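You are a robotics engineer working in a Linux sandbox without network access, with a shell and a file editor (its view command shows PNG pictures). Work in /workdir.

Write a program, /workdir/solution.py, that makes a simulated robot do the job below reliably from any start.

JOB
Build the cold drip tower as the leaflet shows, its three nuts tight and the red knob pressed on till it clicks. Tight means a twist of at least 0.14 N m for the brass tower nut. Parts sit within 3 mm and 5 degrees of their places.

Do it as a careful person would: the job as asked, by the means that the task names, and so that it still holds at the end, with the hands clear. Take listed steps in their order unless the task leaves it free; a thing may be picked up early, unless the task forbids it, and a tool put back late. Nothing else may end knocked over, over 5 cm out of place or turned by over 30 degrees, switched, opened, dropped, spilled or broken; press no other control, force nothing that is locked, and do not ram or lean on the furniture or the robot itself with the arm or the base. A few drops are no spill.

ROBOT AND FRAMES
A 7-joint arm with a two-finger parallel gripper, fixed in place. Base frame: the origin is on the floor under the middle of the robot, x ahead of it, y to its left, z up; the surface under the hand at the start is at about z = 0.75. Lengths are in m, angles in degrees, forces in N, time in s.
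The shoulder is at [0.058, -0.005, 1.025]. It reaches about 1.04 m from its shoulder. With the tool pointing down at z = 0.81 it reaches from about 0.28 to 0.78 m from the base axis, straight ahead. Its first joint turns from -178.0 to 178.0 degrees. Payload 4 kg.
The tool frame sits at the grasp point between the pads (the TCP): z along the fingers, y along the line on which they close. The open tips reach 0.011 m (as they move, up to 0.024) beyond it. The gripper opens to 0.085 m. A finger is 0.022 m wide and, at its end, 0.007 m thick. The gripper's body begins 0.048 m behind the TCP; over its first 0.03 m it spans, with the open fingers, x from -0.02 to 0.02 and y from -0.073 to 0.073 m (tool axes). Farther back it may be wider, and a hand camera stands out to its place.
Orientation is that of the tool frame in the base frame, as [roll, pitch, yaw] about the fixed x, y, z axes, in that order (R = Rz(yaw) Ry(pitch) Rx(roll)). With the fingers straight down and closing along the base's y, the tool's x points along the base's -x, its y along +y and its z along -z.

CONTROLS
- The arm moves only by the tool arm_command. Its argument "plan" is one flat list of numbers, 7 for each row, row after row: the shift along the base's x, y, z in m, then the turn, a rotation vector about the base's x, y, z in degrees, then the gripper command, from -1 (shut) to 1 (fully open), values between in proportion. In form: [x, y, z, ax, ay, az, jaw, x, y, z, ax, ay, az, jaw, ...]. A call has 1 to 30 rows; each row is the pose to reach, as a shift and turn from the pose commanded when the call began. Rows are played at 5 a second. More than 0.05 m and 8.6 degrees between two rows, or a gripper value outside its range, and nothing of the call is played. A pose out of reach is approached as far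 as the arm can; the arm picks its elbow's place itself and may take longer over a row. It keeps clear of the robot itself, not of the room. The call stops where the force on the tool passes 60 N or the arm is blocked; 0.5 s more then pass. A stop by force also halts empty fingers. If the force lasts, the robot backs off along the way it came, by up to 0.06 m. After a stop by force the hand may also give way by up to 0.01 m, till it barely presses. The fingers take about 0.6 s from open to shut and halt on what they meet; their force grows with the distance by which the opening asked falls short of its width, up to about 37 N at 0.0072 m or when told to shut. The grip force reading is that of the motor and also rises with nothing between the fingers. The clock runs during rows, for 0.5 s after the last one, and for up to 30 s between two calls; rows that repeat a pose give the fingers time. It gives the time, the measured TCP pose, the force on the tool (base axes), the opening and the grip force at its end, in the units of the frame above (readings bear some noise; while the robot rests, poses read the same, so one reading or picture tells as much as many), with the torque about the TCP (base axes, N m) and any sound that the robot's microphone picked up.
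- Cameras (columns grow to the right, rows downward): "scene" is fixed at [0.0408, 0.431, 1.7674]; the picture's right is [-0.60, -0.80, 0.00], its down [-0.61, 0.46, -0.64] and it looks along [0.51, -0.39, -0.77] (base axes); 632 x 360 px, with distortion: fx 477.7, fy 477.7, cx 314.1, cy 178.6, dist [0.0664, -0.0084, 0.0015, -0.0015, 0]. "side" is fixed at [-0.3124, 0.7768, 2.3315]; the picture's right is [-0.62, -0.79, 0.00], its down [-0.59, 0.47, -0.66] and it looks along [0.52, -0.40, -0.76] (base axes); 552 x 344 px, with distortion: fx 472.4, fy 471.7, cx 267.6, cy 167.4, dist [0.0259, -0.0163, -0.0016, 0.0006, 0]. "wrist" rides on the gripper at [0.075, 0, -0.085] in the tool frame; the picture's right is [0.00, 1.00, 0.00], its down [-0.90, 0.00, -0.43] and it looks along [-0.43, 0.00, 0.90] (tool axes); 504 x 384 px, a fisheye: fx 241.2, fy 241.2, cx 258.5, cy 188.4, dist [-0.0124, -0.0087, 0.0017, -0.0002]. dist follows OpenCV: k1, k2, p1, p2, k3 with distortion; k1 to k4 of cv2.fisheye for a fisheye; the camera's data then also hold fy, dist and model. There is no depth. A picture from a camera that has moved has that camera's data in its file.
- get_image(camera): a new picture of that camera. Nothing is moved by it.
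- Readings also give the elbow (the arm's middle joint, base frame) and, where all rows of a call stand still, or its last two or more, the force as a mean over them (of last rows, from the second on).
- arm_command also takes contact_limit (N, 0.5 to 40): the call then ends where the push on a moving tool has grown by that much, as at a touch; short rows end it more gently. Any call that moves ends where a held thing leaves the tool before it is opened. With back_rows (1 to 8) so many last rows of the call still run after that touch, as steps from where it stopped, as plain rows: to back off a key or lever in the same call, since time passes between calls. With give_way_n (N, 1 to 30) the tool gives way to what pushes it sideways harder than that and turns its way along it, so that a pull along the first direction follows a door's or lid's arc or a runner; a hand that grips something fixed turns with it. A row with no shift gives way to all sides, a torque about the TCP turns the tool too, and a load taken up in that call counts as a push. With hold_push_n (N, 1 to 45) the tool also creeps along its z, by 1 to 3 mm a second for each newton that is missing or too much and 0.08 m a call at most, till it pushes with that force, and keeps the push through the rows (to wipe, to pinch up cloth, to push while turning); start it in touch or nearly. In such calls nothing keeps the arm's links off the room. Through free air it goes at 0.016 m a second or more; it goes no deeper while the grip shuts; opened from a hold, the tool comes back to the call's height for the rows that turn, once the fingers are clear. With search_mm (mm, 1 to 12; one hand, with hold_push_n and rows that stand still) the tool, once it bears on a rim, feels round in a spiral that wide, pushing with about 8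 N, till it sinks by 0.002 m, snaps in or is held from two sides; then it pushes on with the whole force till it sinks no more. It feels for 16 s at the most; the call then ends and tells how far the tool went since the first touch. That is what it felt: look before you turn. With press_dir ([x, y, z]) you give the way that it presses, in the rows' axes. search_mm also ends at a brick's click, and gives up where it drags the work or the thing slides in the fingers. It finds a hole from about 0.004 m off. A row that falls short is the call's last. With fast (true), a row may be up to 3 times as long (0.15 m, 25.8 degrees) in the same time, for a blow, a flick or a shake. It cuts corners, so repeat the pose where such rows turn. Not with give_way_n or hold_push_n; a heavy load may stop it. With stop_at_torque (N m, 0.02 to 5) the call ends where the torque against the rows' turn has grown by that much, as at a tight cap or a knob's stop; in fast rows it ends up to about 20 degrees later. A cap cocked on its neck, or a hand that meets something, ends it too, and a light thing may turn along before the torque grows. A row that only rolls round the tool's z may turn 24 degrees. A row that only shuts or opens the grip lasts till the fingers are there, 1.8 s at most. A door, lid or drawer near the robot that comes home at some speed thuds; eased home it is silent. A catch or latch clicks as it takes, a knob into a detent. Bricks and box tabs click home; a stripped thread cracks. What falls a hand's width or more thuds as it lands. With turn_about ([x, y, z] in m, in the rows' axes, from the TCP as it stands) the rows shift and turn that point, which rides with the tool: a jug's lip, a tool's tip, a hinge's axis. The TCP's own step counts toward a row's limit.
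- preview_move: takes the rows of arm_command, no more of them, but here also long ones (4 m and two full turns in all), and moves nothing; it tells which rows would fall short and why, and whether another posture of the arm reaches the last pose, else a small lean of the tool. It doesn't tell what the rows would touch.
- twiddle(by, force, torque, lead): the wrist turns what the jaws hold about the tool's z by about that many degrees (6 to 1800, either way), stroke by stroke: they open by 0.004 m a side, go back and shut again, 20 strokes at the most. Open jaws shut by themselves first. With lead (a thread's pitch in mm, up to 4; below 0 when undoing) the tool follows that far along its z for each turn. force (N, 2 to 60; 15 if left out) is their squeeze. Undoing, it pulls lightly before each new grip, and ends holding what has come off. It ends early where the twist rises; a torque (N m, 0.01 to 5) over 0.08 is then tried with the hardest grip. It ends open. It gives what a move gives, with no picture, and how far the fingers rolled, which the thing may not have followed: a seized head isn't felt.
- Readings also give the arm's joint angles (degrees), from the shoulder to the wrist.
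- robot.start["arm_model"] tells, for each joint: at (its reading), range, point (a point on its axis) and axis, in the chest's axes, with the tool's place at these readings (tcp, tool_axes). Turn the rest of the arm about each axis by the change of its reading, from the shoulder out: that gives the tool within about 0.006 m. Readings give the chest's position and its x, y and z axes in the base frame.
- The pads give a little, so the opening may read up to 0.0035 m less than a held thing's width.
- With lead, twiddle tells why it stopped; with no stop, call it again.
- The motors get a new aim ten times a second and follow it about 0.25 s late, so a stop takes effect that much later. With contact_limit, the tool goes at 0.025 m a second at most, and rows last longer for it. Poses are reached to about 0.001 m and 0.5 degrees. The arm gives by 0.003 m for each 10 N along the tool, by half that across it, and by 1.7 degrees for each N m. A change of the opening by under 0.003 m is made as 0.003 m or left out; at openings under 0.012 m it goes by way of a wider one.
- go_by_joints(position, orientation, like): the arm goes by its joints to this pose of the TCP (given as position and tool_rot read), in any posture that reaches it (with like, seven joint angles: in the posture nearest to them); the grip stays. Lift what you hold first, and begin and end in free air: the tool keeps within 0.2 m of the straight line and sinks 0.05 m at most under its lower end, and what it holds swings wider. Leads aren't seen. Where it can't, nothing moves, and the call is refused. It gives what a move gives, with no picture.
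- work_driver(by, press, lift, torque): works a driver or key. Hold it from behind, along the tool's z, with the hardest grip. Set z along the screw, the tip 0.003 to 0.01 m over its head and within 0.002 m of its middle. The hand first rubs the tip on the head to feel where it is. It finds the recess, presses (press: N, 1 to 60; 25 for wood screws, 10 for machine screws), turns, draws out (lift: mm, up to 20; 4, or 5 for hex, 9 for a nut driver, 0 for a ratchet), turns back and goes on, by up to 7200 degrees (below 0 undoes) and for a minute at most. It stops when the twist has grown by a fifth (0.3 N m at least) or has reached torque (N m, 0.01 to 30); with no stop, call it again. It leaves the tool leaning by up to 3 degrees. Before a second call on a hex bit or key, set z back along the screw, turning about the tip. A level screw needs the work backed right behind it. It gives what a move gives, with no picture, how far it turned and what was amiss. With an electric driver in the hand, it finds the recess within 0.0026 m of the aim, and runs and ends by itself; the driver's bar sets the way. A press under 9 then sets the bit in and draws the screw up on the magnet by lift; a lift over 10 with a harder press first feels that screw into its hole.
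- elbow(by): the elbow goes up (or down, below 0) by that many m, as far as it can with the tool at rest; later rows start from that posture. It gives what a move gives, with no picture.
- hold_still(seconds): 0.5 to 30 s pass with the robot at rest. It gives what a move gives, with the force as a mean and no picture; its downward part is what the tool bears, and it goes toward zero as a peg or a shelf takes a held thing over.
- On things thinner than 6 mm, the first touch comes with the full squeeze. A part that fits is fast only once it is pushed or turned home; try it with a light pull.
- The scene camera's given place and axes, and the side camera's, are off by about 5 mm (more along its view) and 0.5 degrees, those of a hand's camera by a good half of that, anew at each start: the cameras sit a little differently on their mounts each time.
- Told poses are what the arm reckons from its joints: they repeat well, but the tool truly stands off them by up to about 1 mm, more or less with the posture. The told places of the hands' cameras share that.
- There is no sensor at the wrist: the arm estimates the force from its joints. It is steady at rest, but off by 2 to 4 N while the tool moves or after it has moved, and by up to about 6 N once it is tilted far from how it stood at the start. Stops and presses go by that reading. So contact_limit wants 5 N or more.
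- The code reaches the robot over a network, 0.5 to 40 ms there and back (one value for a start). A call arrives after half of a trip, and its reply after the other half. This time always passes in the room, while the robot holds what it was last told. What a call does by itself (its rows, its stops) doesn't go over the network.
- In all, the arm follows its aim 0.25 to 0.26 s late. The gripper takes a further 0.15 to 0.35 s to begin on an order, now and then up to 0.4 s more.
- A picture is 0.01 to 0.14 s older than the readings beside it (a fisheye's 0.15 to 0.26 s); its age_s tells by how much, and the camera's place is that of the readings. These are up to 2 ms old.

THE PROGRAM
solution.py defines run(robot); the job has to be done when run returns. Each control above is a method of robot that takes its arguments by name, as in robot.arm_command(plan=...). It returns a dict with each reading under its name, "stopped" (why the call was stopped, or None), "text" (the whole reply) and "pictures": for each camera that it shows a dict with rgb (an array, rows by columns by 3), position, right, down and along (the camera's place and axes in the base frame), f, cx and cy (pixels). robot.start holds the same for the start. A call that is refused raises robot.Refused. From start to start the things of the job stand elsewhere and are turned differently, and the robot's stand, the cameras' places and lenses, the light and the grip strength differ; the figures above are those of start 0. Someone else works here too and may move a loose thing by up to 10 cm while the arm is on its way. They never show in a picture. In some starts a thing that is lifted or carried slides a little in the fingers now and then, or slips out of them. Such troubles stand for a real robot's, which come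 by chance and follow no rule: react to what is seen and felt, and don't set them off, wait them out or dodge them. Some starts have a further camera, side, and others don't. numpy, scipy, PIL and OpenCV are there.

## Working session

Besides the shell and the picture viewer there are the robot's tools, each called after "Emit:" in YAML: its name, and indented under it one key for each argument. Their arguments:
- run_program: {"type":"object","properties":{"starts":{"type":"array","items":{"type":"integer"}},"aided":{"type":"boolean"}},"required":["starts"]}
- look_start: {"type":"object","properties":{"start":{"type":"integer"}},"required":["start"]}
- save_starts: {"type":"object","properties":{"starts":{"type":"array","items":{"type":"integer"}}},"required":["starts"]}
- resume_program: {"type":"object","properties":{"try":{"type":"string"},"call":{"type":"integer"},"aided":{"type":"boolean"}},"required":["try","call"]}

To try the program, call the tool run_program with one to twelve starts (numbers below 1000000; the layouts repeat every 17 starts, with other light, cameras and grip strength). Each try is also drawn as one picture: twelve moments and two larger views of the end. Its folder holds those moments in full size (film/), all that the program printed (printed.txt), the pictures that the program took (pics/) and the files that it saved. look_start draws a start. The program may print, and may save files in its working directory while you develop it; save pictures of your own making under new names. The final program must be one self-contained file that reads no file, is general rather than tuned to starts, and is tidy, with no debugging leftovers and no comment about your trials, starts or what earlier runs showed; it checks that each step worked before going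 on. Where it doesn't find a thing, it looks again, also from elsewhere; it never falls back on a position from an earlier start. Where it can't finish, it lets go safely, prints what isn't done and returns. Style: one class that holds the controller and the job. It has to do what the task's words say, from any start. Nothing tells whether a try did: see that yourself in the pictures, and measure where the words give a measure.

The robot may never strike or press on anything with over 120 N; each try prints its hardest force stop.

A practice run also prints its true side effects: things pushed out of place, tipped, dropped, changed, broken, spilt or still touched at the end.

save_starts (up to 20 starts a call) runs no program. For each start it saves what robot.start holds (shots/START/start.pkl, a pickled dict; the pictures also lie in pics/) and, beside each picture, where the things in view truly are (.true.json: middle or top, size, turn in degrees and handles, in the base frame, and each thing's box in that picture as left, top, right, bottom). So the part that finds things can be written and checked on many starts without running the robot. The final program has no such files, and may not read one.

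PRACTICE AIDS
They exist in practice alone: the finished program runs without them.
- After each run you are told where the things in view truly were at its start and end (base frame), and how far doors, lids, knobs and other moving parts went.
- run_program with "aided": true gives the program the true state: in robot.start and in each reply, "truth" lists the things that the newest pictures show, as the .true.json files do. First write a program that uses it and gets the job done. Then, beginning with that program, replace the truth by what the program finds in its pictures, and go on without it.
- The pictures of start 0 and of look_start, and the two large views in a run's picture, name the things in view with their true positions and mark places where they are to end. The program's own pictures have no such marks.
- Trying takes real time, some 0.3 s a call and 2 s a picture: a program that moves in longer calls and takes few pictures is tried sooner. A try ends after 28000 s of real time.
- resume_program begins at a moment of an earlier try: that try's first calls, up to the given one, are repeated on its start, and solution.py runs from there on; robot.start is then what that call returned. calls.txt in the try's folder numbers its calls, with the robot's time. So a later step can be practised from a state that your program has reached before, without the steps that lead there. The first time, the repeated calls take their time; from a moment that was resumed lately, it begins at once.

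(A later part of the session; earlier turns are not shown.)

Emit:
run_program:
  starts: [118,121,125]
  aided: true

```text
start 118: the program ran to its end; ended at 1 s after 1 calls; force stops 0; side effects: none; picture: runs/053_start118/film.png
truly, at the start (base frame, m): tower base middle [0.463, -0.414, 0.877], turned -135.0 degrees; wooden pillar middle [0.64, -0.175, 0.81], turned -162.0 degrees; wooden pillar middle [0.656, -0.224, 0.81], turned -162.0 degrees; wooden pillar middle [0.592, -0.19, 0.81], turned -162.0 degrees; ring shelf middle [0.597, 0.062, 0.756], turned -117.0 degrees; wooden pillar middle [0.608, -0.24, 0.81], turned -162.0 degrees; wooden pillar middle [0.545, -0.206, 0.81], turned -162.0 degrees; wooden pillar middle [0.561, -0.255, 0.81], turned -162.0 degrees; ring shelf middle [0.749, -0.34, 0.756], turned -145.0 degrees; banded carafe middle [0.148, -0.358, 0.785], turned 159.0 degrees; carafe funnel middle [0.268, -0.592, 0.758], turned -164.0 degrees; amber grounds glass middle [0.395, -0.563, 0.781], turned -72.0 degrees; steel filter middle [0.238, -0.801, 0.777], turned 16.0 degrees; spreader dish middle [0.236, -0.435, 0.757], turned -170.0 degrees; blue water glass middle [0.224, -0.681, 0.789], turned 133.0 degrees; valve needle middle [0.507, -0.245, 0.812], turned -162.0 degrees
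truly, at the end (base frame, m): tower base middle [0.463, -0.414, 0.877], turned -135.0 degrees; wooden pillar middle [0.64, -0.175, 0.81], turned -162.0 degrees; wooden pillar middle [0.656, -0.224, 0.81], turned -162.0 degrees; wooden pillar middle [0.592, -0.19, 0.81], turned -162.0 degrees; ring shelf middle [0.597, 0.062, 0.756], turned -117.0 degrees; wooden pillar middle [0.608, -0.24, 0.81], turned -162.0 degrees; wooden pillar middle [0.545, -0.206, 0.81], turned -162.0 degrees; wooden pillar middle [0.561, -0.255, 0.81], turned -162.0 degrees; ring shelf middle [0.749, -0.34, 0.756], turned -145.0 degrees; banded carafe middle [0.148, -0.358, 0.785], turned 159.0 degrees; carafe funnel middle [0.268, -0.592, 0.758], turned -164.0 degrees; amber grounds glass middle [0.395, -0.563, 0.781], turned -72.0 degrees; steel filter middle [0.238, -0.801, 0.777], turned 16.0 degrees; spreader dish middle [0.236, -0.435, 0.757], turned -170.0 degrees; blue water glass middle [0.224, -0.681, 0.789], turned 133.0 degrees; valve needle middle [0.507, -0.245, 0.812], turned -162.0 degrees
heading in zip(places, headings)])
           ~~~~~~~~~^^^^^^^^^^^^^^^^^^^^^^^^^^^^^^^^^^^^^^^^^^^^^^^^^^^^^^^^^^^^^^
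  File "solution.py", line 1039, in tour
    self.travel(q[usable.argmax()])
    ~~~~~~~~~~~^^^^^^^^^^^^^^^^^^^^
  File "solution.py", line 692, in travel
    self.follow(best[1], spheres, columns, elbow_play)
    ~~~~~~~~~~~^^^^^^^^^^^^^^^^^^^^^^^^^^^^^^^^^^^^^^^
  File "solution.py", line 1971, in follow
    super().follow(route, spheres, columns)
    ~~~~~~~~~~~~~~^^^^^^^^^^^^^^^^^^^^^^^^^
TypeError: TowerBuilder.follow() missing 1 required positional argument: 'elbow_play'

start 121: the program ran to its end; ended at 1 s after 1 calls; force stops 0; side effects: none; picture: runs/053_start121/film.png
truly, at the start (base frame, m): tower base middle [0.747, 0.028, 0.877], turned -111.0 degrees; wooden pillar middle [0.487, 0.226, 0.81], turned -75.0 degrees; wooden pillar middle [0.537, 0.24, 0.81], turned -75.0 degrees; wooden pillar middle [0.5, 0.178, 0.81], turned -75.0 degrees; ring shelf middle [0.589, 0.352, 0.756], turned 4.0 degrees; wooden pillar middle [0.55, 0.191, 0.81], turned -75.0 degrees; wooden pillar middle [0.513, 0.13, 0.81], turned -75.0 degrees; wooden pillar middle [0.563, 0.143, 0.81], turned -75.0 degrees; ring shelf middle [0.833, 0.229, 0.756], turned 171.0 degrees; banded carafe middle [0.425, -0.127, 0.785], turned -85.0 degrees; carafe funnel middle [0.567, -0.035, 0.758], turned 65.0 degrees; amber grounds glass middle [0.722, -0.182, 0.781], turned 13.0 degrees; steel filter middle [0.454, -0.377, 0.777], turned -158.0 degrees; spreader dish middle [0.461, -0.462, 0.757], turned 90.0 degrees; blue water glass middle [0.674, -0.452, 0.789], turned -4.0 degrees; valve needle middle [0.55, 0.09, 0.812], turned -75.0 degrees
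truly, at the end (base frame, m): tower base middle [0.747, 0.028, 0.877], turned -111.0 degrees; wooden pillar middle [0.487, 0.226, 0.81], turned -75.0 degrees; wooden pillar middle [0.537, 0.24, 0.81], turned -75.0 degrees; wooden pillar middle [0.5, 0.178, 0.81], turned -75.0 degrees; ring shelf middle [0.589, 0.352, 0.756], turned 4.0 degrees; wooden pillar middle [0.55, 0.191, 0.81], turned -75.0 degrees; wooden pillar middle [0.513, 0.13, 0.81], turned -75.0 degrees; wooden pillar middle [0.563, 0.143, 0.81], turned -75.0 degrees; ring shelf middle [0.833, 0.229, 0.756], turned 171.0 degrees; banded carafe middle [0.425, -0.127, 0.785], turned -85.0 degrees; carafe funnel middle [0.567, -0.035, 0.758], turned 65.0 degrees; amber grounds glass middle [0.722, -0.182, 0.781], turned 13.0 degrees; steel filter middle [0.454, -0.377, 0.777], turned -158.0 degrees; spreader dish middle [0.461, -0.462, 0.757], turned 90.0 degrees; blue water glass middle [0.674, -0.452, 0.789], turned -4.0 degrees; valve needle middle [0.55, 0.09, 0.812], turned -75.0 degrees
heading in zip(places, headings)])
           ~~~~~~~~~^^^^^^^^^^^^^^^^^^^^^^^^^^^^^^^^^^^^^^^^^^^^^^^^^^^^^^^^^^^^^^
  File "solution.py", line 1039, in tour
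    self.travel(q[usable.argmax()])
    ~~~~~~~~~~~^^^^^^^^^^^^^^^^^^^^
  File "solution.py", line 692, in travel
    self.follow(best[1], spheres, columns, elbow_play)
    ~~~~~~~~~~~^^^^^^^^^^^^^^^^^^^^^^^^^^^^^^^^^^^^^^^
  File "solution.py", line 1971, in follow
    super().follow(route, spheres, columns)
    ~~~~~~~~~~~~~~^^^^^^^^^^^^^^^^^^^^^^^^^
TypeError: TowerBuilder.follow() missing 1 required positional argument: 'elbow_play'

start 125: the program ran to its end; ended at 1 s after 1 calls; force stops 0; side effects: none; picture: runs/053_start125/film.png
truly, at the start (base frame, m): tower base middle [0.605, -0.11, 0.877], turned -90.0 degrees; wooden pillar middle [0.506, 0.208, 0.81], turned -103.0 degrees; wooden pillar middle [0.557, 0.196, 0.81], turned -103.0 degrees; wooden pillar middle [0.495, 0.159, 0.81], turned -103.0 degrees; ring shelf middle [0.809, 0.176, 0.756], turned 26.0 degrees; wooden pillar middle [0.545, 0.147, 0.81], turned -103.0 degrees; wooden pillar middle [0.483, 0.111, 0.81], turned -103.0 degrees; wooden pillar middle [0.534, 0.099, 0.81], turned -103.0 degrees; ring shelf middle [0.78, -0.06, 0.756], turned 3.0 degrees; banded carafe middle [0.647, -0.26, 0.785], turned -26.0 degrees; carafe funnel middle [0.437, -0.176, 0.758], turned -37.0 degrees; amber grounds glass middle [0.726, -0.561, 0.781], turned 53.0 degrees; steel filter middle [0.672, -0.39, 0.777], turned -91.0 degrees; spreader dish middle [0.563, -0.376, 0.757], turned 160.0 degrees; blue water glass middle [0.598, -0.602, 0.789], turned 100.0 degrees; valve needle middle [0.498, 0.058, 0.812], turned -103.0 degrees
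truly, at the end (base frame, m): tower base middle [0.605, -0.11, 0.877], turned -90.0 degrees; wooden pillar middle [0.506, 0.208, 0.81], turned -103.0 degrees; wooden pillar middle [0.557, 0.196, 0.81], turned -103.0 degrees; wooden pillar middle [0.495, 0.159, 0.81], turned -103.0 degrees; ring shelf middle [0.809, 0.176, 0.756], turned 26.0 degrees; wooden pillar middle [0.545, 0.147, 0.81], turned -103.0 degrees; wooden pillar middle [0.483, 0.111, 0.81], turned -103.0 degrees; wooden pillar middle [0.534, 0.099, 0.81], turned -103.0 degrees; ring shelf middle [0.78, -0.06, 0.756], turned 3.0 degrees; banded carafe middle [0.647, -0.26, 0.785], turned -26.0 degrees; carafe funnel middle [0.437, -0.176, 0.758], turned -37.0 degrees; amber grounds glass middle [0.726, -0.561, 0.781], turned 53.0 degrees; steel filter middle [0.672, -0.39, 0.777], turned -91.0 degrees; spreader dish middle [0.563, -0.376, 0.757], turned 160.0 degrees; blue water glass middle [0.598, -0.602, 0.789], turned 100.0 degrees; valve needle middle [0.498, 0.058, 0.812], turned -103.0 degrees
heading in zip(places, headings)])
           ~~~~~~~~~^^^^^^^^^^^^^^^^^^^^^^^^^^^^^^^^^^^^^^^^^^^^^^^^^^^^^^^^^^^^^^
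  File "solution.py", line 1039, in tour
    self.travel(q[usable.argmax()])
    ~~~~~~~~~~~^^^^^^^^^^^^^^^^^^^^
  File "solution.py", line 692, in travel
    self.follow(best[1], spheres, columns, elbow_play)
    ~~~~~~~~~~~^^^^^^^^^^^^^^^^^^^^^^^^^^^^^^^^^^^^^^^
  File "solution.py", line 1971, in follow
    super().follow(route, spheres, columns)
    ~~~~~~~~~~~~~~^^^^^^^^^^^^^^^^^^^^^^^^^
TypeError: TowerBuilder.follow() missing 1 required positional argument: 'elbow_play'
```

```bash
cd /workdir && cat build.sh && ls && grep -n "super().follow" dev/devtail.py && diff -r old/src_052 src
```

```text
#!/bin/sh
# ./build.sh -> final program; ./build.sh dev -> with logging subclass
cd /workdir && cat src/*.py > solution.py && [ -n "$1" ] && cat dev/devtail.py >> solution.py
python3 -c "import ast;ast.parse(open('/workdir/solution.py').read())" && wc -l /workdir/solution.py
__pycache__
build.sh
dev
exp
mk.sh
old
pics
runs
shots
solution.py
src
start0
tmp
113:            super().follow(list(path[:k]), spheres, columns, elbow_play); s.say('DROP', s.held.kind.name, s.held.p * 1e3)
115:        super().follow(route, spheres, columns)
diff -r old/src_052/10_parts.py src/10_parts.py
99c99
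< may_topple(KNOB, (90, 180), (10, 7, 4), drum(9.6, 0, 14) + [faced(circle(4.1, 0), -1)] * 3)
---
> may_topple(KNOB, (90, 180), (10, 7, 4), drum(9.7, 0, 14)[:2] + drum(9, 0, 15)[2:] + [faced(circle(3.8, 0), -1)] * 3)
diff -r old/src_052/20_arm.py src/20_arm.py
233c233
<         path = self.filled_in(route, 0.01)
---
>         path = self.filled_in(route, 0.004)
diff -r old/src_052/36_fallen.py src/36_fallen.py
67a68,79
>     @staticmethod
>     def wrong_way_round(knob, views):
>         """What speaks against this pose of the knob: its bore should show dark in its foot, and not in its top."""
>         against = 0
>         for view, (height, way) in itertools.product(views, ((0, -1), (15, 1))):
>             facing = way * unit(view.eye - knob.p) @ knob.R[:, 2]
>             if facing > 0.1:
>                 rings = np.array([circle(radius, height, angles=range(0, 360, 24))[:, :3] for radius in (6.5, 1.8)])
>                 face, middle = np.log(lookup(view.image, project(view, knob.p + rings @ knob.R.T))[..., 0] + 12).mean(1)
>                 against += way * max(face - middle, 0) + 0.5 * facing ** 2 * (way < 0)
>         return np.clip(0.6 * against, 0, 0.3)
> 
85a98,99
>             if part is KNOB:
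>                 doubt += self.wrong_way_round(thing, views)
diff -r old/src_052/50_job.py src/50_job.py
207c207,208
<                 self.things += self.look_again(thing)
---
>                 unsure = self.look_again(thing)
>                 self.things += unsure
```

```bash
cd /workdir && ./build.sh && awk 'length>120' solution.py | wc -l && nproc && ls -ld --time-style=full-iso runs/* | tail -32 && sed -n 205,262p src/20_arm.py
```

```text
1856 /workdir/solution.py
0
2
drwxr-xr-x 4 agent agent 4096 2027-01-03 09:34:14.175628325 +0000 runs/043_start104
drwxr-xr-x 4 agent agent 4096 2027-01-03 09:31:20.999636102 +0000 runs/043_start54
drwxr-xr-x 4 agent agent 4096 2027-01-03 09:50:59.887583159 +0000 runs/043_start64
drwxr-xr-x 4 agent agent 4096 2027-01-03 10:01:45.711554156 +0000 runs/044_start64
drwxr-xr-x 4 agent agent 4096 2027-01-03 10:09:18.579533818 +0000 runs/045_start64
drwxr-xr-x 4 agent agent 4096 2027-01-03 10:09:57.815532056 +0000 runs/046_start64
drwxr-xr-x 4 agent agent 4096 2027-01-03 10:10:44.363529966 +0000 runs/047_start64
drwxr-xr-x 4 agent agent 4096 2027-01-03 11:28:38.691320047 +0000 runs/048_start10
drwxr-xr-x 4 agent agent 4096 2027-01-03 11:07:36.339376738 +0000 runs/048_start102
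drwxr-xr-x 4 agent agent 4096 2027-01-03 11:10:59.859367598 +0000 runs/048_start54
drwxr-xr-x 4 agent agent 4096 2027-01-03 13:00:12.639073320 +0000 runs/048_start64
drwxr-xr-x 4 agent agent 4096 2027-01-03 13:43:52.486955666 +0000 runs/049_start10
drwxr-xr-x 4 agent agent 4096 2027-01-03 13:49:55.218939376 +0000 runs/049_start102
drwxr-xr-x 4 agent agent 4096 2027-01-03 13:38:32.662970029 +0000 runs/049_start54
drwxr-xr-x 3 agent agent 4096 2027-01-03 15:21:36.638692313 +0000 runs/050_start10
drwxr-xr-x 4 agent agent 4096 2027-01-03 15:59:03.970591388 +0000 runs/051_start102
drwxr-xr-x 4 agent agent 4096 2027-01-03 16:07:25.782568852 +0000 runs/051_start58
drwxr-xr-x 4 agent agent 4096 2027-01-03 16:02:01.082583434 +0000 runs/051_start64
drwxr-xr-x 4 agent agent 4096 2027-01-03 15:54:04.442604839 +0000 runs/051_start67
drwxr-xr-x 4 agent agent 4096 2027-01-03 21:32:51.273691984 +0000 runs/052_start118
drwxr-xr-x 4 agent agent 4096 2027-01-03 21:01:07.661777473 +0000 runs/052_start119
drwxr-xr-x 4 agent agent 4096 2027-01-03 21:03:57.105769864 +0000 runs/052_start120
drwxr-xr-x 4 agent agent 4096 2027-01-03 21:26:11.293709947 +0000 runs/052_start121
drwxr-xr-x 4 agent agent 4096 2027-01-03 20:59:47.177781088 +0000 runs/052_start122
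drwxr-xr-x 4 agent agent 4096 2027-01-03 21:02:08.201774754 +0000 runs/052_start123
drwxr-xr-x 4 agent agent 4096 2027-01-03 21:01:14.525777165 +0000 runs/052_start124
drwxr-xr-x 4 agent agent 4096 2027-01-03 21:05:09.393766617 +0000 runs/052_start125
drwxr-xr-x 4 agent agent 4096 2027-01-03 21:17:16.673733956 +0000 runs/052_start126
drwxr-xr-x 4 agent agent 4096 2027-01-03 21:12:10.025747727 +0000 runs/052_start127
drwxr-xr-x 4 agent agent 4096 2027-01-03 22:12:13.309585908 +0000 runs/053_start118
drwxr-xr-x 4 agent agent 4096 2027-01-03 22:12:13.145585915 +0000 runs/053_start121
drwxr-xr-x 4 agent agent 4096 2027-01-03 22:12:13.169585914 +0000 runs/053_start125
            sidesteps = chance.normal(0, 0.07, (2, 3)) * [1, 1, 0] * (attempt % 4 > 1)
            up, down = self.climb(self.q, first, sidesteps[0]), self.climb(goal, second, sidesteps[1])
            drawn_in = (up[-1] + down[-1]) / 2 + chance.normal([0, -0.2, 0, 0.4, 0, 0, 0], [0.4, 0.3, 0, 0.3, 0, 0, 0])
            yield up + [self.within_limits(drawn_in)] * (attempt % 2) + down[::-1]

    def travel(self, goal, elbow_play=0.09):
        """Goes to a posture, over or round whatever stands in the way."""
        spheres, columns, best = self.load_shape(), self.columns(), (-1, None)
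        for route in self.routes(goal):
            best = max(best, (self.route_margin(route, spheres, columns), route), key=lambda entry: entry[0])
            if best[0] >= 0:
                break
        if best[0] < -0.012:
            raise RuntimeError("there is no free way for the arm")
        self.follow(best[1], spheres, columns, elbow_play)

    def approach(self, station):
        """Goes to the top of a station's way down; an elbow that has strayed towards things is set right higher up."""
        for _ in range(2):
            self.travel(station.q)
            low = self.inverse(station.p[None], station.R[None], self.q[None])[0]
            if self.clearance(low, np.zeros((0, 4)), self.columns())[0] > -3 * MM:
                return
            self.travel(self.climb(station.q, max(ROUTE_HEIGHTS)[0])[-1], elbow_play=0.02)
        raise RuntimeError("the forearm has no room")

    def follow(self, route, spheres, columns, elbow_play):
        """Takes the tool along a route; where the arm has room, its elbow is brought back to the route too."""
        path = self.filled_in(route, 0.004)
        tcp, R = self.forward(path)[:2]
        pace = np.maximum(np.linalg.norm(np.diff(tcp, axis=0), axis=1) / 0.035,
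                          np.linalg.norm(turn_between(R[:-1], R[1:]), axis=1) / 6)
        rows = np.append(np.flatnonzero(np.diff(np.cumsum(pace) // 1)), len(path) - 1)
        for part in np.array_split(rows, len(rows) // 18 + 1):
            self.play(np.hstack([tcp[part] - self.p, turn_between(self.R, R[part])]))
            if self.now["stopped"]:
                raise RuntimeError("the arm was stopped on its way: %s" % self.now["stopped"])
            wanted = path[part[-1]]
            elbows = self.forward(np.array([self.q, wanted]))[2][:, 3]
            off, askew = np.linalg.norm([self.p - tcp[part[-1]], turn_between(self.R, R[part[-1]])], axis=1)
            astray = off > 0.01 or askew > 4
            if astray or np.linalg.norm(elbows[0] - elbows[1]) > elbow_play and span(elbows[1] - POLE_ON_STAND) > 0.11:
                way = np.linspace(self.q, wanted, 13)
                if not (self.clearance(way, spheres, columns).min() > 0.02 and self.swing_along(way)) and astray:
                    raise RuntimeError("the arm could not follow its way")

    def swing_along(self, way):
        """Goes by the joints along evenly spaced postures, or else stays; tells which.

        Where the tool would dip or swing wide it goes in stages, lest the arm pick a detour of its own."""
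        tcp = self.forward(way)[0]
        dip = tcp[[0, -1], 2].min() - tcp[:, 2].min()
        bulge = np.linalg.norm(tcp - np.linspace(tcp[0], tcp[-1], len(way)), axis=1).max()
        stages = np.linspace(way[0], way[-1], 5 if dip > 0.035 or bulge > 0.16 else 2)
        for done, q in enumerate(stages[1:]):
            if not self.go_by_joints(q):
                if not all(map(self.go_by_joints, stages[:done][::-1])):
                    raise RuntimeError("the arm could not change its posture")
```

```bash
cd /workdir && sed -n 150,300p src/50_job.py; grep -n "^import\|^from\|^class\|^def " solution.py
```

```text
            choice = self.choose_move(thing, spot)
            if choice:
                self.pick(*choice)
                self.put_down(spot)
                return True
        return False

    # ------------------------------------------------------------------ the job

    def rod_distances(self):
        return span(self.base.p + ROD_CIRCLE * level(THIRDS) @ self.base.R.T - self.shoulder)

    def draw_base_in(self):
        """Drags the base a stretch nearer, unless the hand can already stand upright over each of its rods."""
        if self.rod_distances().max() < FARTHEST_ROD:
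            self.rods = ROD_CIRCLE * level(THIRDS[np.argsort(-self.rod_distances())])
            return
        haul = next((haul for haul in self.hauls() if self.station_for_haul(haul).gap > 4 * MM), None)
        if not haul or self.drags >= 8:
            raise RuntimeError("the base stands too far off")
        if not all(self.restage(thing, haul.lane) for thing in haul.in_way):
            raise RuntimeError("the way for the base cannot be cleared")
        self.drags += 1
        self.drag(haul, self.station_for_haul(haul))

    def drag(self, haul, station):
        """Drags the base by a rod, and looks where it ended."""
        self.set_jaws(ROD.width + ROD_SPARE)
        self.approach(station)
        self.move(station.p + UP * station.rise, station.R)
        if self.agreement([self.base], [self.look()])[0] < LEAST_MERIT / 2:
            raise RuntimeError("the base is no longer where it was seen")
        self.ease_to(station.p)
        self.set_jaws(0)
        if self.width < ROD.width / 3:
            raise RuntimeError("the fingers did not close on the rod")
        try:
            self.shift(haul.shift, step=5 * MM, contact_limit=40)
        finally:
            way = at_height(self.p - station.p, 0)
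            veer = wrap(bearing(haul.shift) - bearing(haul.rod - self.base.p))
            swing = turn(UP * veer * (1 - np.exp(-span(way) / 0.12)))
            self.put_tower(haul.rod + way + swing @ (self.base.p - haul.rod), swing @ self.base.R)
        self.set_jaws(ROD.width + ROD_SPARE)
        self.shift(UP * station.rise, step=0.015)
        self.find_tower(self.views_of_tower())

    def stand_up(self, part):
        """Stands up the parts of this kind that lie, and looks that they have not ended on their heads."""
        for _ in range(5):
            thing = next(filter(lies, self.loose(part)), None)
            if not thing:
                break
            if not self.restage(thing):
                self.decoys.append(thing)
                break
            if 180 in part.tilts:
                unsure = self.look_again(thing)
                self.things += unsure

    def fetch(self, task):
        """Takes a part for this step in a grip that suits its place in the tower."""
        self.stand_up(task.kind)
        grips = grips_for(task.kind, task.leans, task.offsets)
        for _ in range(3):
            things = [thing for thing in self.loose(task.kind) if not lies(thing)]
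            things = [thing for thing in things if thing.stray] or things
            if not things:
                raise RuntimeError("no %s is to be had" % task.kind.name)
            choice = self.choose(things, grips, self.seat_of(task))
            if choice:
                return self.pick(*choice)
            nearest = min(things, key=lambda thing: span(thing.p - self.shoulder))
            if not (task.kind in ON_THE_TABLE or nearest.stray) or not self.restage(nearest):
                break
        raise RuntimeError("there is no grip that gets the %s to its place" % task.kind.name)

    def look_down_on(self, spot):
        """A view of the tower from above, with nothing of the hand before it."""
        heading = bearing(spot - self.shoulder)
        views = self.tour([(at_height(spot - 0.06 * level(heading), self.tower_top() + 0.06), heading, 0)])
        return views[0] if views else self.look()

    def sight_tower(self, view, support):
        """Follows the tower, and the part in it that matters now, as far as they show past the hand's load."""
        if self.agreement(self.tower(), [view])[0] < LEAST_MERIT / 2:
            raise RuntimeError("the tower is no longer where it was seen")
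        self.fit([self.tower()], [view], ON_TABLE / 6, (1.5, 1.25))
        self.fit([[support]], [view], ON_TABLE / 12, (1.25,))

    def install(self, task):
        """Sets the held part into the tower; one that the tower holds fast is taken to be on."""
        self.carry(self.seat_of(task))
        for _ in range(3):
            view = self.look()
            self.sight_tower(view, self.seat_of(task).support)
            self.find_in_hand(view)
            goal = self.seat_of(task)
            self.line_up(goal, goal.p[2] + goal.rise - 3 * MM)
            self.sounds = ""
            if self.sink(goal) or not self.draw_out(goal):
                break
        else:
            raise RuntimeError("the %s does not go into its place" % task.kind.name)
        if task.kind in LOOSE_FITS:
            self.centre(goal)
        if task.kind is NUT:
            self.tighten()
            goal.p[2] = NUT_HOME
        if task.kind is KNOB:
            self.press_on()
            goal.p[2] = KNOB_HOME
        self.held.placed = True
        self.inspect(self.let_go(goal))

    def centre(self, goal):
        """Eases a seated part up, onto the tower's axis, lest the plays add up, and down on its seat again."""
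        part = self.held
        if span(part.p - goal.p) > 1.2 * MM:
            self.find_in_hand(self.look())
        unloaded = part.p[2] + 0.3 * MM
        for share in np.geomspace(0.8, 0.25, 12):
            off, loaded = self.base.p - part.p, part.p[2] < unloaded
            if not loaded and span(off) < 0.5 * MM:
                break
            self.shift(at_height(share * off, 0.7 * MM * loaded))
        for _ in range(6):
            if part.p[2] > unloaded - 0.1 * MM:
                self.shift(-UP * 0.7 * MM)

    def true_up(self):
        """Looks that the funnel or the dish, whichever is on top, sits on the tower's axis, and else puts it there."""
        thing = max((thing for thing in self.tower() if thing.kind in SHALLOW_FITS), key=lambda thing: thing.p[2])
        for attempt in range(4):
            if self.align([thing], [self.look()], 12 * MM) < CLOSE_MERIT or span(thing.p - self.base.p) < MOST_OFF_AXIS:
                return
            if attempt == 3 or not self.reseat(thing):
                break
        self.faults.append("the %s sits off the middle" % thing.kind.name)

    def reseat(self, thing):
        """Centres a part of the tower, lifting it only if it is out of its seat; tells whether the hand got at it."""
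        task = next(task for task in STEPS if task.kind is thing.kind)
        goal, grips = self.seat_of(task), grips_for(task.kind, task.leans, np.arange(-8, 9, 4) * MM)
        station = max(self.stations(task.kind, place(thing.p, thing.R, goal.rise), grips, PICK_SPARE,
                                    self.columns([thing])), key=lambda station: station.merit - station.grip.cost)
        if station.gap < 2 * LEAST_GAP:
            return False
        self.grasp(thing, station)
        thing.home = goal
        if span(thing.p - self.base.p) > 4.5 * MM:
5:import contextlib
6:import itertools
7:from types import SimpleNamespace as Record
9:import cv2
10:import numpy as np
11:from scipy.spatial.transform import Rotation
20:def unit(v):
24:def level(angle):
30:def bearing(v):
34:def span(v):
39:def wrap(angle, period=360.0):
43:def turn(vector):
47:def turn_between(R0, R1):
51:def squared(R, like):
56:def aim(heading, lean):
64:def at_height(p, z):
68:def balls(corner, opposite, radius):
77:def link(start, end, half_depth, radius):
84:def tip_reach(width):
89:def hand_shape(width):
113:def axes_of(picture):
117:def remounted(view, mount):
122:def project(view, points):
130:def lookup(image, pixels, method=cv2.INTER_LINEAR):
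135:def edge_field(image, clear):
143:def nearest_edges(view, pixels, normals, reach):
155:def trace(view, outline, p, R):
167:def circle(radius, z, centre=(0, 0), angles=None, solid=False):
177:def border(corners, z, solid=False):
185:def wall(radius, low, high, centre=(0, 0), spacing=6):
191:def faced(outline, way):
196:def drum(radius, low, high):
202:def turned(outline, R):
206:def tilt_of(thing):
211:def lies(thing):
215:def own_outline(thing):
219:def joint_outline(group):
224:def displace(group, motion):
231:def middle_of(thing):
235:def columns_of(thing):
244:def floor_of(thing):
250:def spheres_of(kind):
268:def kind(name, count, solids, outline, rings=(), face=None, tint=None, grip=(0, 0, 0), least_merit=LEAST_MERIT, **more):
285:def may_topple(part, tilts, holds, flanks):
293:def thing_at(part, p, R=np.eye(3), stray=False):
298:def shelf_outline():
365:def step(part, on, seat, entry, leans, rod=None, offsets=(0,)):
412:def cell_of(points):
416:def match_ring(edges, radius):
423:def resting(part, spot, floor, tilt, heading):
430:def place(p, R, rise, entry=None, support=None, around=(), slack=0.0):
439:def grips_from_side(thing, spot):
456:def grips_for(part, leans, offsets=(0,)):
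475:class TowerBuilder:
1855:def run(robot):
```

```bash
cd /workdir && tail -5 runs/053_start118/printed.txt; cp solution.py old/solution_054.py; cp -r src old/src_054; python3 -c "import solution; print('ok')"; grep -n "open(\|truth\|pickle\|imwrite" solution.py; tail -62 solution.py
```

```text
  File "solution.py", line 1971, in follow
    super().follow(route, spheres, columns)
    ~~~~~~~~~~~~~~^^^^^^^^^^^^^^^^^^^^^^^^^
TypeError: TowerBuilder.follow() missing 1 required positional argument: 'elbow_play'

ok
        """Lifts the hand and its load straight up over what stands right by it."""
        spheres, columns = self.load_shape(), self.columns()
        lowest = self.p[2] + (spheres[:, :3] @ self.R[2] - spheres[:, 3]).min()
        beside = span(columns[:, :2] - self.p[:2]) < columns[:, 2] + 0.05
        self.shift(UP * max(columns[beside, 3].max(initial=TABLE) + 0.015 - lowest, 0), step=0.012)

    def free_hand(self):
        """Gets the hand clear after a mishap, and puts back what it holds."""
        self.rest()
        if self.held and self.width < self.held.kind.width - 5 * MM:
            self.forget(self.held)
            self.upset, self.held = self.held, None
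        if not self.held and self.jaw < -0.99:
            self.set_jaws(self.width + PLACE_SPARE)
        self.rise_clear()
        if self.held:
            self.put_down(self.held.home)

    def give_up(self):
        """Leaves the hand empty and clear; what cannot be put back is lowered onto whatever is under it."""
        with contextlib.suppress(*self.mishaps):
            self.free_hand()
        if self.held:
            with contextlib.suppress(*self.mishaps):
                self.shift(UP * (TABLE - self.held.p[2]), step=5 * MM, contact_limit=8)
            with contextlib.suppress(*self.mishaps):
                self.let_go(self.spot_for(self.held.kind, self.held.p, self.held.R))

    def next_job(self):
        """Does the next thing that is to be done."""
        if not self.first:
            self.survey()
        elif self.rods is None:
            self.draw_base_in()
        else:
            task, *later = self.steps_left()
            self.fetch(task)
            self.install(task)
            if task.kind in SHALLOW_FITS or later and later[0].kind is SHELF:
                self.true_up()

    def work(self):
        """Goes through the leaflet; after a mishap it looks again and tries anew."""
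        failures = 0
        while self.steps_left() and failures < 9:
            try:
                if failures:
                    self.free_hand()
                    self.survey()
                self.next_job()
                failures = 0
            except self.mishaps as mishap:
                print("Mishap:", mishap)
                failures += 1
        if failures:
            self.give_up()
        self.faults += ["the %s is not in" % task.kind.name for task in self.steps_left()]
        print("Not done: " + "; ".join(self.faults) if self.faults else "The tower is built.")


def run(robot):
    TowerBuilder(robot).work()
```

Emit:
run_program:
  starts: [128,129,130,131]

```text
start 128: the program ran to its end; ended at 2222 s after 1242 calls; force stops 0; side effects: none; picture: runs/054_start128/film.png
truly, at the start (base frame, m): tower base middle [0.615, -0.117, 0.877], turned -81.0 degrees; wooden pillar middle [0.571, 0.223, 0.81], turned -91.0 degrees; wooden pillar middle [0.623, 0.222, 0.81], turned -91.0 degrees; wooden pillar middle [0.57, 0.173, 0.81], turned -91.0 degrees; ring shelf middle [0.401, 0.214, 0.756], turned -36.0 degrees; wooden pillar middle [0.622, 0.172, 0.81], turned -91.0 degrees; wooden pillar middle [0.569, 0.123, 0.81], turned -91.0 degrees; wooden pillar middle [0.621, 0.122, 0.81], turned -91.0 degrees; ring shelf middle [0.819, 0.058, 0.756], turned 163.0 degrees; banded carafe middle [0.8, -0.13, 0.785], turned -118.0 degrees; carafe funnel middle [0.54, -0.556, 0.758], turned -100.0 degrees; amber grounds glass middle [0.552, -0.305, 0.781], turned 41.0 degrees; steel filter middle [0.495, -0.453, 0.777], turned -174.0 degrees; spreader dish middle [0.561, -0.662, 0.757], turned 122.0 degrees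; blue water glass middle [0.674, -0.527, 0.789], turned 174.0 degrees; valve needle middle [0.594, 0.074, 0.812], turned -91.0 degrees
truly, at the end (base frame, m): tower base middle [0.615, -0.116, 0.877], turned -81.0 degrees; wooden pillar middle [0.575, -0.068, 0.816], turned -137.0 degrees; wooden pillar middle [0.676, -0.106, 0.928], turned -78.0 degrees; wooden pillar middle [0.592, -0.174, 0.816], turned -144.0 degrees; ring shelf middle [0.609, -0.13, 0.872], turned 159.0 degrees; wooden pillar middle [0.592, -0.174, 0.928], turned -82.0 degrees; wooden pillar middle [0.676, -0.106, 0.816], turned 175.0 degrees; wooden pillar middle [0.575, -0.068, 0.928], turned -73.0 degrees; ring shelf middle [0.609, -0.13, 0.984], turned 159.0 degrees; banded carafe middle [0.616, -0.115, 0.801], turned 27.0 degrees; carafe funnel middle [0.617, -0.115, 0.837], turned 88.0 degrees; amber grounds glass middle [0.615, -0.115, 0.895], turned 40.0 degrees; steel filter middle [0.615, -0.115, 0.895], turned -123.0 degrees; spreader dish middle [0.615, -0.115, 0.93], turned -95.0 degrees; blue water glass middle [0.616, -0.115, 1.009], turned -118.0 degrees; valve needle middle [0.615, -0.115, 1.024], turned -67.0 degrees
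Mishap: the pillar does not go into its place
Mishap: the filter is not between the fingers
The tower is built.

start 129: the program ran to its end; ended at 1596 s after 805 calls; force stops 0; side effects: none; picture: runs/054_start129/film.png
truly, at the start (base frame, m): tower base middle [0.484, -0.436, 0.877], turned -128.0 degrees; wooden pillar middle [0.608, -0.149, 0.81], turned -157.0 degrees; wooden pillar middle [0.628, -0.197, 0.81], turned -157.0 degrees; wooden pillar middle [0.561, -0.168, 0.81], turned -157.0 degrees; ring shelf middle [0.697, -0.055, 0.756], turned 34.0 degrees; wooden pillar middle [0.582, -0.216, 0.81], turned -157.0 degrees; wooden pillar middle [0.515, -0.188, 0.81], turned -157.0 degrees; wooden pillar middle [0.535, -0.236, 0.81], turned -157.0 degrees; ring shelf middle [0.802, -0.331, 0.756], turned 0.0 degrees; banded carafe middle [0.319, -0.492, 0.785], turned -124.0 degrees; carafe funnel middle [0.164, -0.629, 0.758], turned 166.0 degrees; amber grounds glass middle [0.326, -0.708, 0.781], turned -104.0 degrees; steel filter middle [0.339, -0.602, 0.777], turned -121.0 degrees; spreader dish middle [0.027, -0.639, 0.757], turned 107.0 degrees; blue water glass middle [0.232, -0.767, 0.789], turned 167.0 degrees; valve needle middle [0.481, -0.23, 0.812], turned -157.0 degrees
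truly, at the end (base frame, m): tower base middle [0.481, -0.394, 0.877], turned -113.0 degrees; wooden pillar middle [0.473, -0.332, 0.816], turned 154.0 degrees; wooden pillar middle [0.473, -0.332, 0.928], turned -176.0 degrees; wooden pillar middle [0.431, -0.431, 0.816], turned -150.0 degrees; ring shelf middle [0.48, -0.378, 0.872], turned 7.0 degrees; wooden pillar middle [0.431, -0.431, 0.928], turned 179.0 degrees; wooden pillar middle [0.537, -0.418, 0.816], turned 148.0 degrees; wooden pillar middle [0.538, -0.417, 0.928], turned -170.0 degrees; ring shelf middle [0.479, -0.378, 0.984], turned 7.0 degrees; banded carafe middle [0.482, -0.394, 0.801], turned -147.0 degrees; carafe funnel middle [0.481, -0.394, 0.837], turned 164.0 degrees; amber grounds glass middle [0.482, -0.394, 0.895], turned -58.0 degrees; steel filter middle [0.482, -0.395, 0.895], turned -80.0 degrees; spreader dish middle [0.482, -0.394, 0.93], turned 178.0 degrees; blue water glass middle [0.481, -0.393, 1.009], turned -161.0 degrees; valve needle middle [0.482, -0.394, 1.024], turned -171.0 degrees
The tower is built.

start 130: the program ran to its end; ended at 1615 s after 789 calls; force stops 0; side effects: none; picture: runs/054_start130/film.png
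truly, at the start (base frame, m): tower base middle [0.344, -0.308, 0.877], turned -131.0 degrees; wooden pillar middle [0.504, -0.111, 0.81], turned -101.0 degrees; wooden pillar middle [0.555, -0.121, 0.81], turned -101.0 degrees; wooden pillar middle [0.495, -0.16, 0.81], turned -101.0 degrees; ring shelf middle [0.779, -0.122, 0.756], turned 89.0 degrees; wooden pillar middle [0.546, -0.17, 0.81], turned -101.0 degrees; wooden pillar middle [0.485, -0.209, 0.81], turned -101.0 degrees; wooden pillar middle [0.536, -0.219, 0.81], turned -101.0 degrees; ring shelf middle [0.685, -0.375, 0.756], turned 161.0 degrees; banded carafe middle [0.249, -0.43, 0.785], turned 29.0 degrees; carafe funnel middle [0.079, -0.395, 0.758], turned -70.0 degrees; amber grounds glass middle [0.31, -0.527, 0.781], turned -135.0 degrees; steel filter middle [0.203, -0.848, 0.777], turned -178.0 degrees; spreader dish middle [0.409, -0.571, 0.757], turned -98.0 degrees; blue water glass middle [-0.003, -0.476, 0.789], turned -164.0 degrees; valve needle middle [0.502, -0.261, 0.812], turned -101.0 degrees
truly, at the end (base frame, m): tower base middle [0.344, -0.308, 0.877], turned -132.0 degrees; wooden pillar middle [0.39, -0.349, 0.816], turned -173.0 degrees; wooden pillar middle [0.285, -0.327, 0.816], turned -76.0 degrees; wooden pillar middle [0.357, -0.246, 0.816], turned -134.0 degrees; ring shelf middle [0.347, -0.293, 0.984], turned -12.0 degrees; wooden pillar middle [0.285, -0.326, 0.928], turned -133.0 degrees; wooden pillar middle [0.391, -0.349, 0.928], turned -115.0 degrees; wooden pillar middle [0.357, -0.247, 0.928], turned -95.0 degrees; ring shelf middle [0.348, -0.292, 0.872], turned -12.0 degrees; banded carafe middle [0.344, -0.309, 0.801], turned -8.0 degrees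; carafe funnel middle [0.344, -0.308, 0.837], turned -87.0 degrees; amber grounds glass middle [0.345, -0.307, 0.895], turned -108.0 degrees; steel filter middle [0.344, -0.307, 0.895], turned -133.0 degrees; spreader dish middle [0.344, -0.308, 0.93], turned -59.0 degrees; blue water glass middle [0.344, -0.308, 1.009], turned -111.0 degrees; valve needle middle [0.345, -0.309, 1.024], turned -118.0 degrees
Not done: the knob did not click

start 131: the program ran to its end; ended at 1892 s after 1017 calls; force stops 0; side effects: none; picture: runs/054_start131/film.png
truly, at the start (base frame, m): tower base middle [0.647, -0.388, 0.877], turned 50.0 degrees; wooden pillar middle [0.608, -0.171, 0.81], turned -138.0 degrees; wooden pillar middle [0.643, -0.21, 0.81], turned -138.0 degrees; wooden pillar middle [0.571, -0.205, 0.81], turned -138.0 degrees; ring shelf middle [0.476, -0.034, 0.756], turned 45.0 degrees; wooden pillar middle [0.605, -0.243, 0.81], turned -138.0 degrees; wooden pillar middle [0.533, -0.238, 0.81], turned -138.0 degrees; wooden pillar middle [0.568, -0.277, 0.81], turned -138.0 degrees; ring shelf middle [0.776, -0.108, 0.756], turned -14.0 degrees; banded carafe middle [0.357, -0.505, 0.785], turned 86.0 degrees; carafe funnel middle [0.342, -0.3, 0.758], turned 44.0 degrees; amber grounds glass middle [0.118, -0.357, 0.781], turned 130.0 degrees; steel filter middle [0.288, -0.574, 0.777], turned -110.0 degrees; spreader dish middle [0.128, -0.549, 0.757], turned -50.0 degrees; blue water glass middle [0.209, -0.764, 0.789], turned -91.0 degrees; valve needle middle [0.515, -0.289, 0.812], turned -138.0 degrees
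truly, at the end (base frame, m): tower base middle [0.459, -0.397, 0.877], turned 56.0 degrees; wooden pillar middle [0.407, -0.362, 0.816], turned 165.0 degrees; wooden pillar middle [0.407, -0.362, 0.928], turned -160.0 degrees; wooden pillar middle [0.515, -0.369, 0.816], turned 178.0 degrees; ring shelf middle [0.446, -0.389, 0.872], turned 57.0 degrees; wooden pillar middle [0.515, -0.369, 0.928], turned -151.0 degrees; wooden pillar middle [0.455, -0.458, 0.816], turned -134.0 degrees; wooden pillar middle [0.456, -0.458, 0.928], turned -160.0 degrees; ring shelf middle [0.474, -0.39, 0.984], turned -64.0 degrees; banded carafe middle [0.461, -0.397, 0.801], turned 112.0 degrees; carafe funnel middle [0.461, -0.397, 0.837], turned 54.0 degrees; amber grounds glass middle [0.459, -0.397, 0.895], turned 121.0 degrees; steel filter middle [0.459, -0.397, 0.895], turned -75.0 degrees; spreader dish middle [0.459, -0.397, 0.93], turned -8.0 degrees; blue water glass middle [0.46, -0.397, 1.009], turned -54.0 degrees; valve needle middle [0.46, -0.397, 1.024], turned -146.0 degrees
The tower is built.
```

```bash
cd /workdir && ls runs/054_start130 runs/054_start130/pics | tail -24; tail -45 runs/054_start130/calls.txt | cut -c1-260; grep -n "def press_on" -A32 solution.py; grep -n "sounds" solution.py
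```

```text
772_wrist.json
772_wrist.png
776_wrist.json
776_wrist.png
782_wrist.json
782_wrist.png
793_wrist.json
793_wrist.png
794_scene.json
794_scene.png
798_scene.json
798_scene.png
800_wrist.json
800_wrist.png
804_wrist.json
804_wrist.png
808_wrist.json
808_wrist.png
813_wrist.json
813_wrist.png
825_wrist.json
825_wrist.png
826_scene.json
826_scene.png
745 1558.0 s get_image
746 1558.8 s arm_command
747 1562.5 s arm_command
748 1564.9 s arm_command
749 1565.7 s arm_command
750 1566.4 s arm_command
751 1567.1 s arm_command
752 1568.2 s arm_command
753 1569.3 s arm_command
754 1570.2 s arm_command
755 1571.2 s hold_still
756 1571.2 s get_image
757 1571.3 s get_image
758 1573.4 s arm_command
759 1577.3 s arm_command
760 1578.0 s arm_command
761 1578.0 s get_image
762 1579.1 s hold_still
763 1579.1 s get_image
764 1580.6 s arm_command
765 1583.0 s arm_command
766 1584.1 s hold_still
767 1584.1 s get_image
768 1584.8 s arm_command
769 1586.2 s arm_command
770 1587.2 s hold_still
771 1587.2 s get_image
772 1588.9 s arm_command
773 1593.1 s arm_command
774 1593.8 s arm_command
775 1594.9 s hold_still
776 1594.9 s get_image
777 1595.7 s arm_command
778 1596.8 s arm_command
779 1599.2 s arm_command
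780 1601.7 s arm_command
781 1604.2 s arm_command
782 1606.7 s arm_command
783 1609.2 s arm_command
784 1611.5 s arm_command
785 1612.6 s arm_command
786 1613.8 s arm_command
787 1614.8 s hold_still
788 1614.8 s get_image
789 1614.8 s get_image
1786:    def press_on(self):
1787-        """Presses the knob harder and harder till it clicks."""
1788-        for force in (15, 25, 35, 45):
1789-            if "snap" not in self.sounds:
1790-                self.play([np.zeros(6)] * 10, hold_push_n=force, press_dir=[0, 0, -1])
1791-        if "snap" not in self.sounds:
1792-            self.faults.append("the knob did not click")
1793-
1794-    def rise_clear(self):
1795-        """Lifts the hand and its load straight up over what stands right by it."""
1796-        spheres, columns = self.load_shape(), self.columns()
1797-        lowest = self.p[2] + (spheres[:, :3] @ self.R[2] - spheres[:, 3]).min()
1798-        beside = span(columns[:, :2] - self.p[:2]) < columns[:, 2] + 0.05
1799-        self.shift(UP * max(columns[beside, 3].max(initial=TABLE) + 0.015 - lowest, 0), step=0.012)
1800-
1801-    def free_hand(self):
1802-        """Gets the hand clear after a mishap, and puts back what it holds."""
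1803-        self.rest()
1804-        if self.held and self.width < self.held.kind.width - 5 * MM:
1805-            self.forget(self.held)
1806-            self.upset, self.held = self.held, None
1807-        if not self.held and self.jaw < -0.99:
1808-            self.set_jaws(self.width + PLACE_SPARE)
1809-        self.rise_clear()
1810-        if self.held:
1811-            self.put_down(self.held.home)
1812-
1813-    def give_up(self):
1814-        """Leaves the hand empty and clear; what cannot be put back is lowered onto whatever is under it."""
1815-        with contextlib.suppress(*self.mishaps):
1816-            self.free_hand()
1817-        if self.held:
1818-            with contextlib.suppress(*self.mishaps):
484:        self.surveys, self.drags, self.sounds = 0, 0, ""
522:        self.sounds += str(reply.get("heard", ""))
1690:            self.sounds = ""
1789:            if "snap" not in self.sounds:
1791:        if "snap" not in self.sounds:
```

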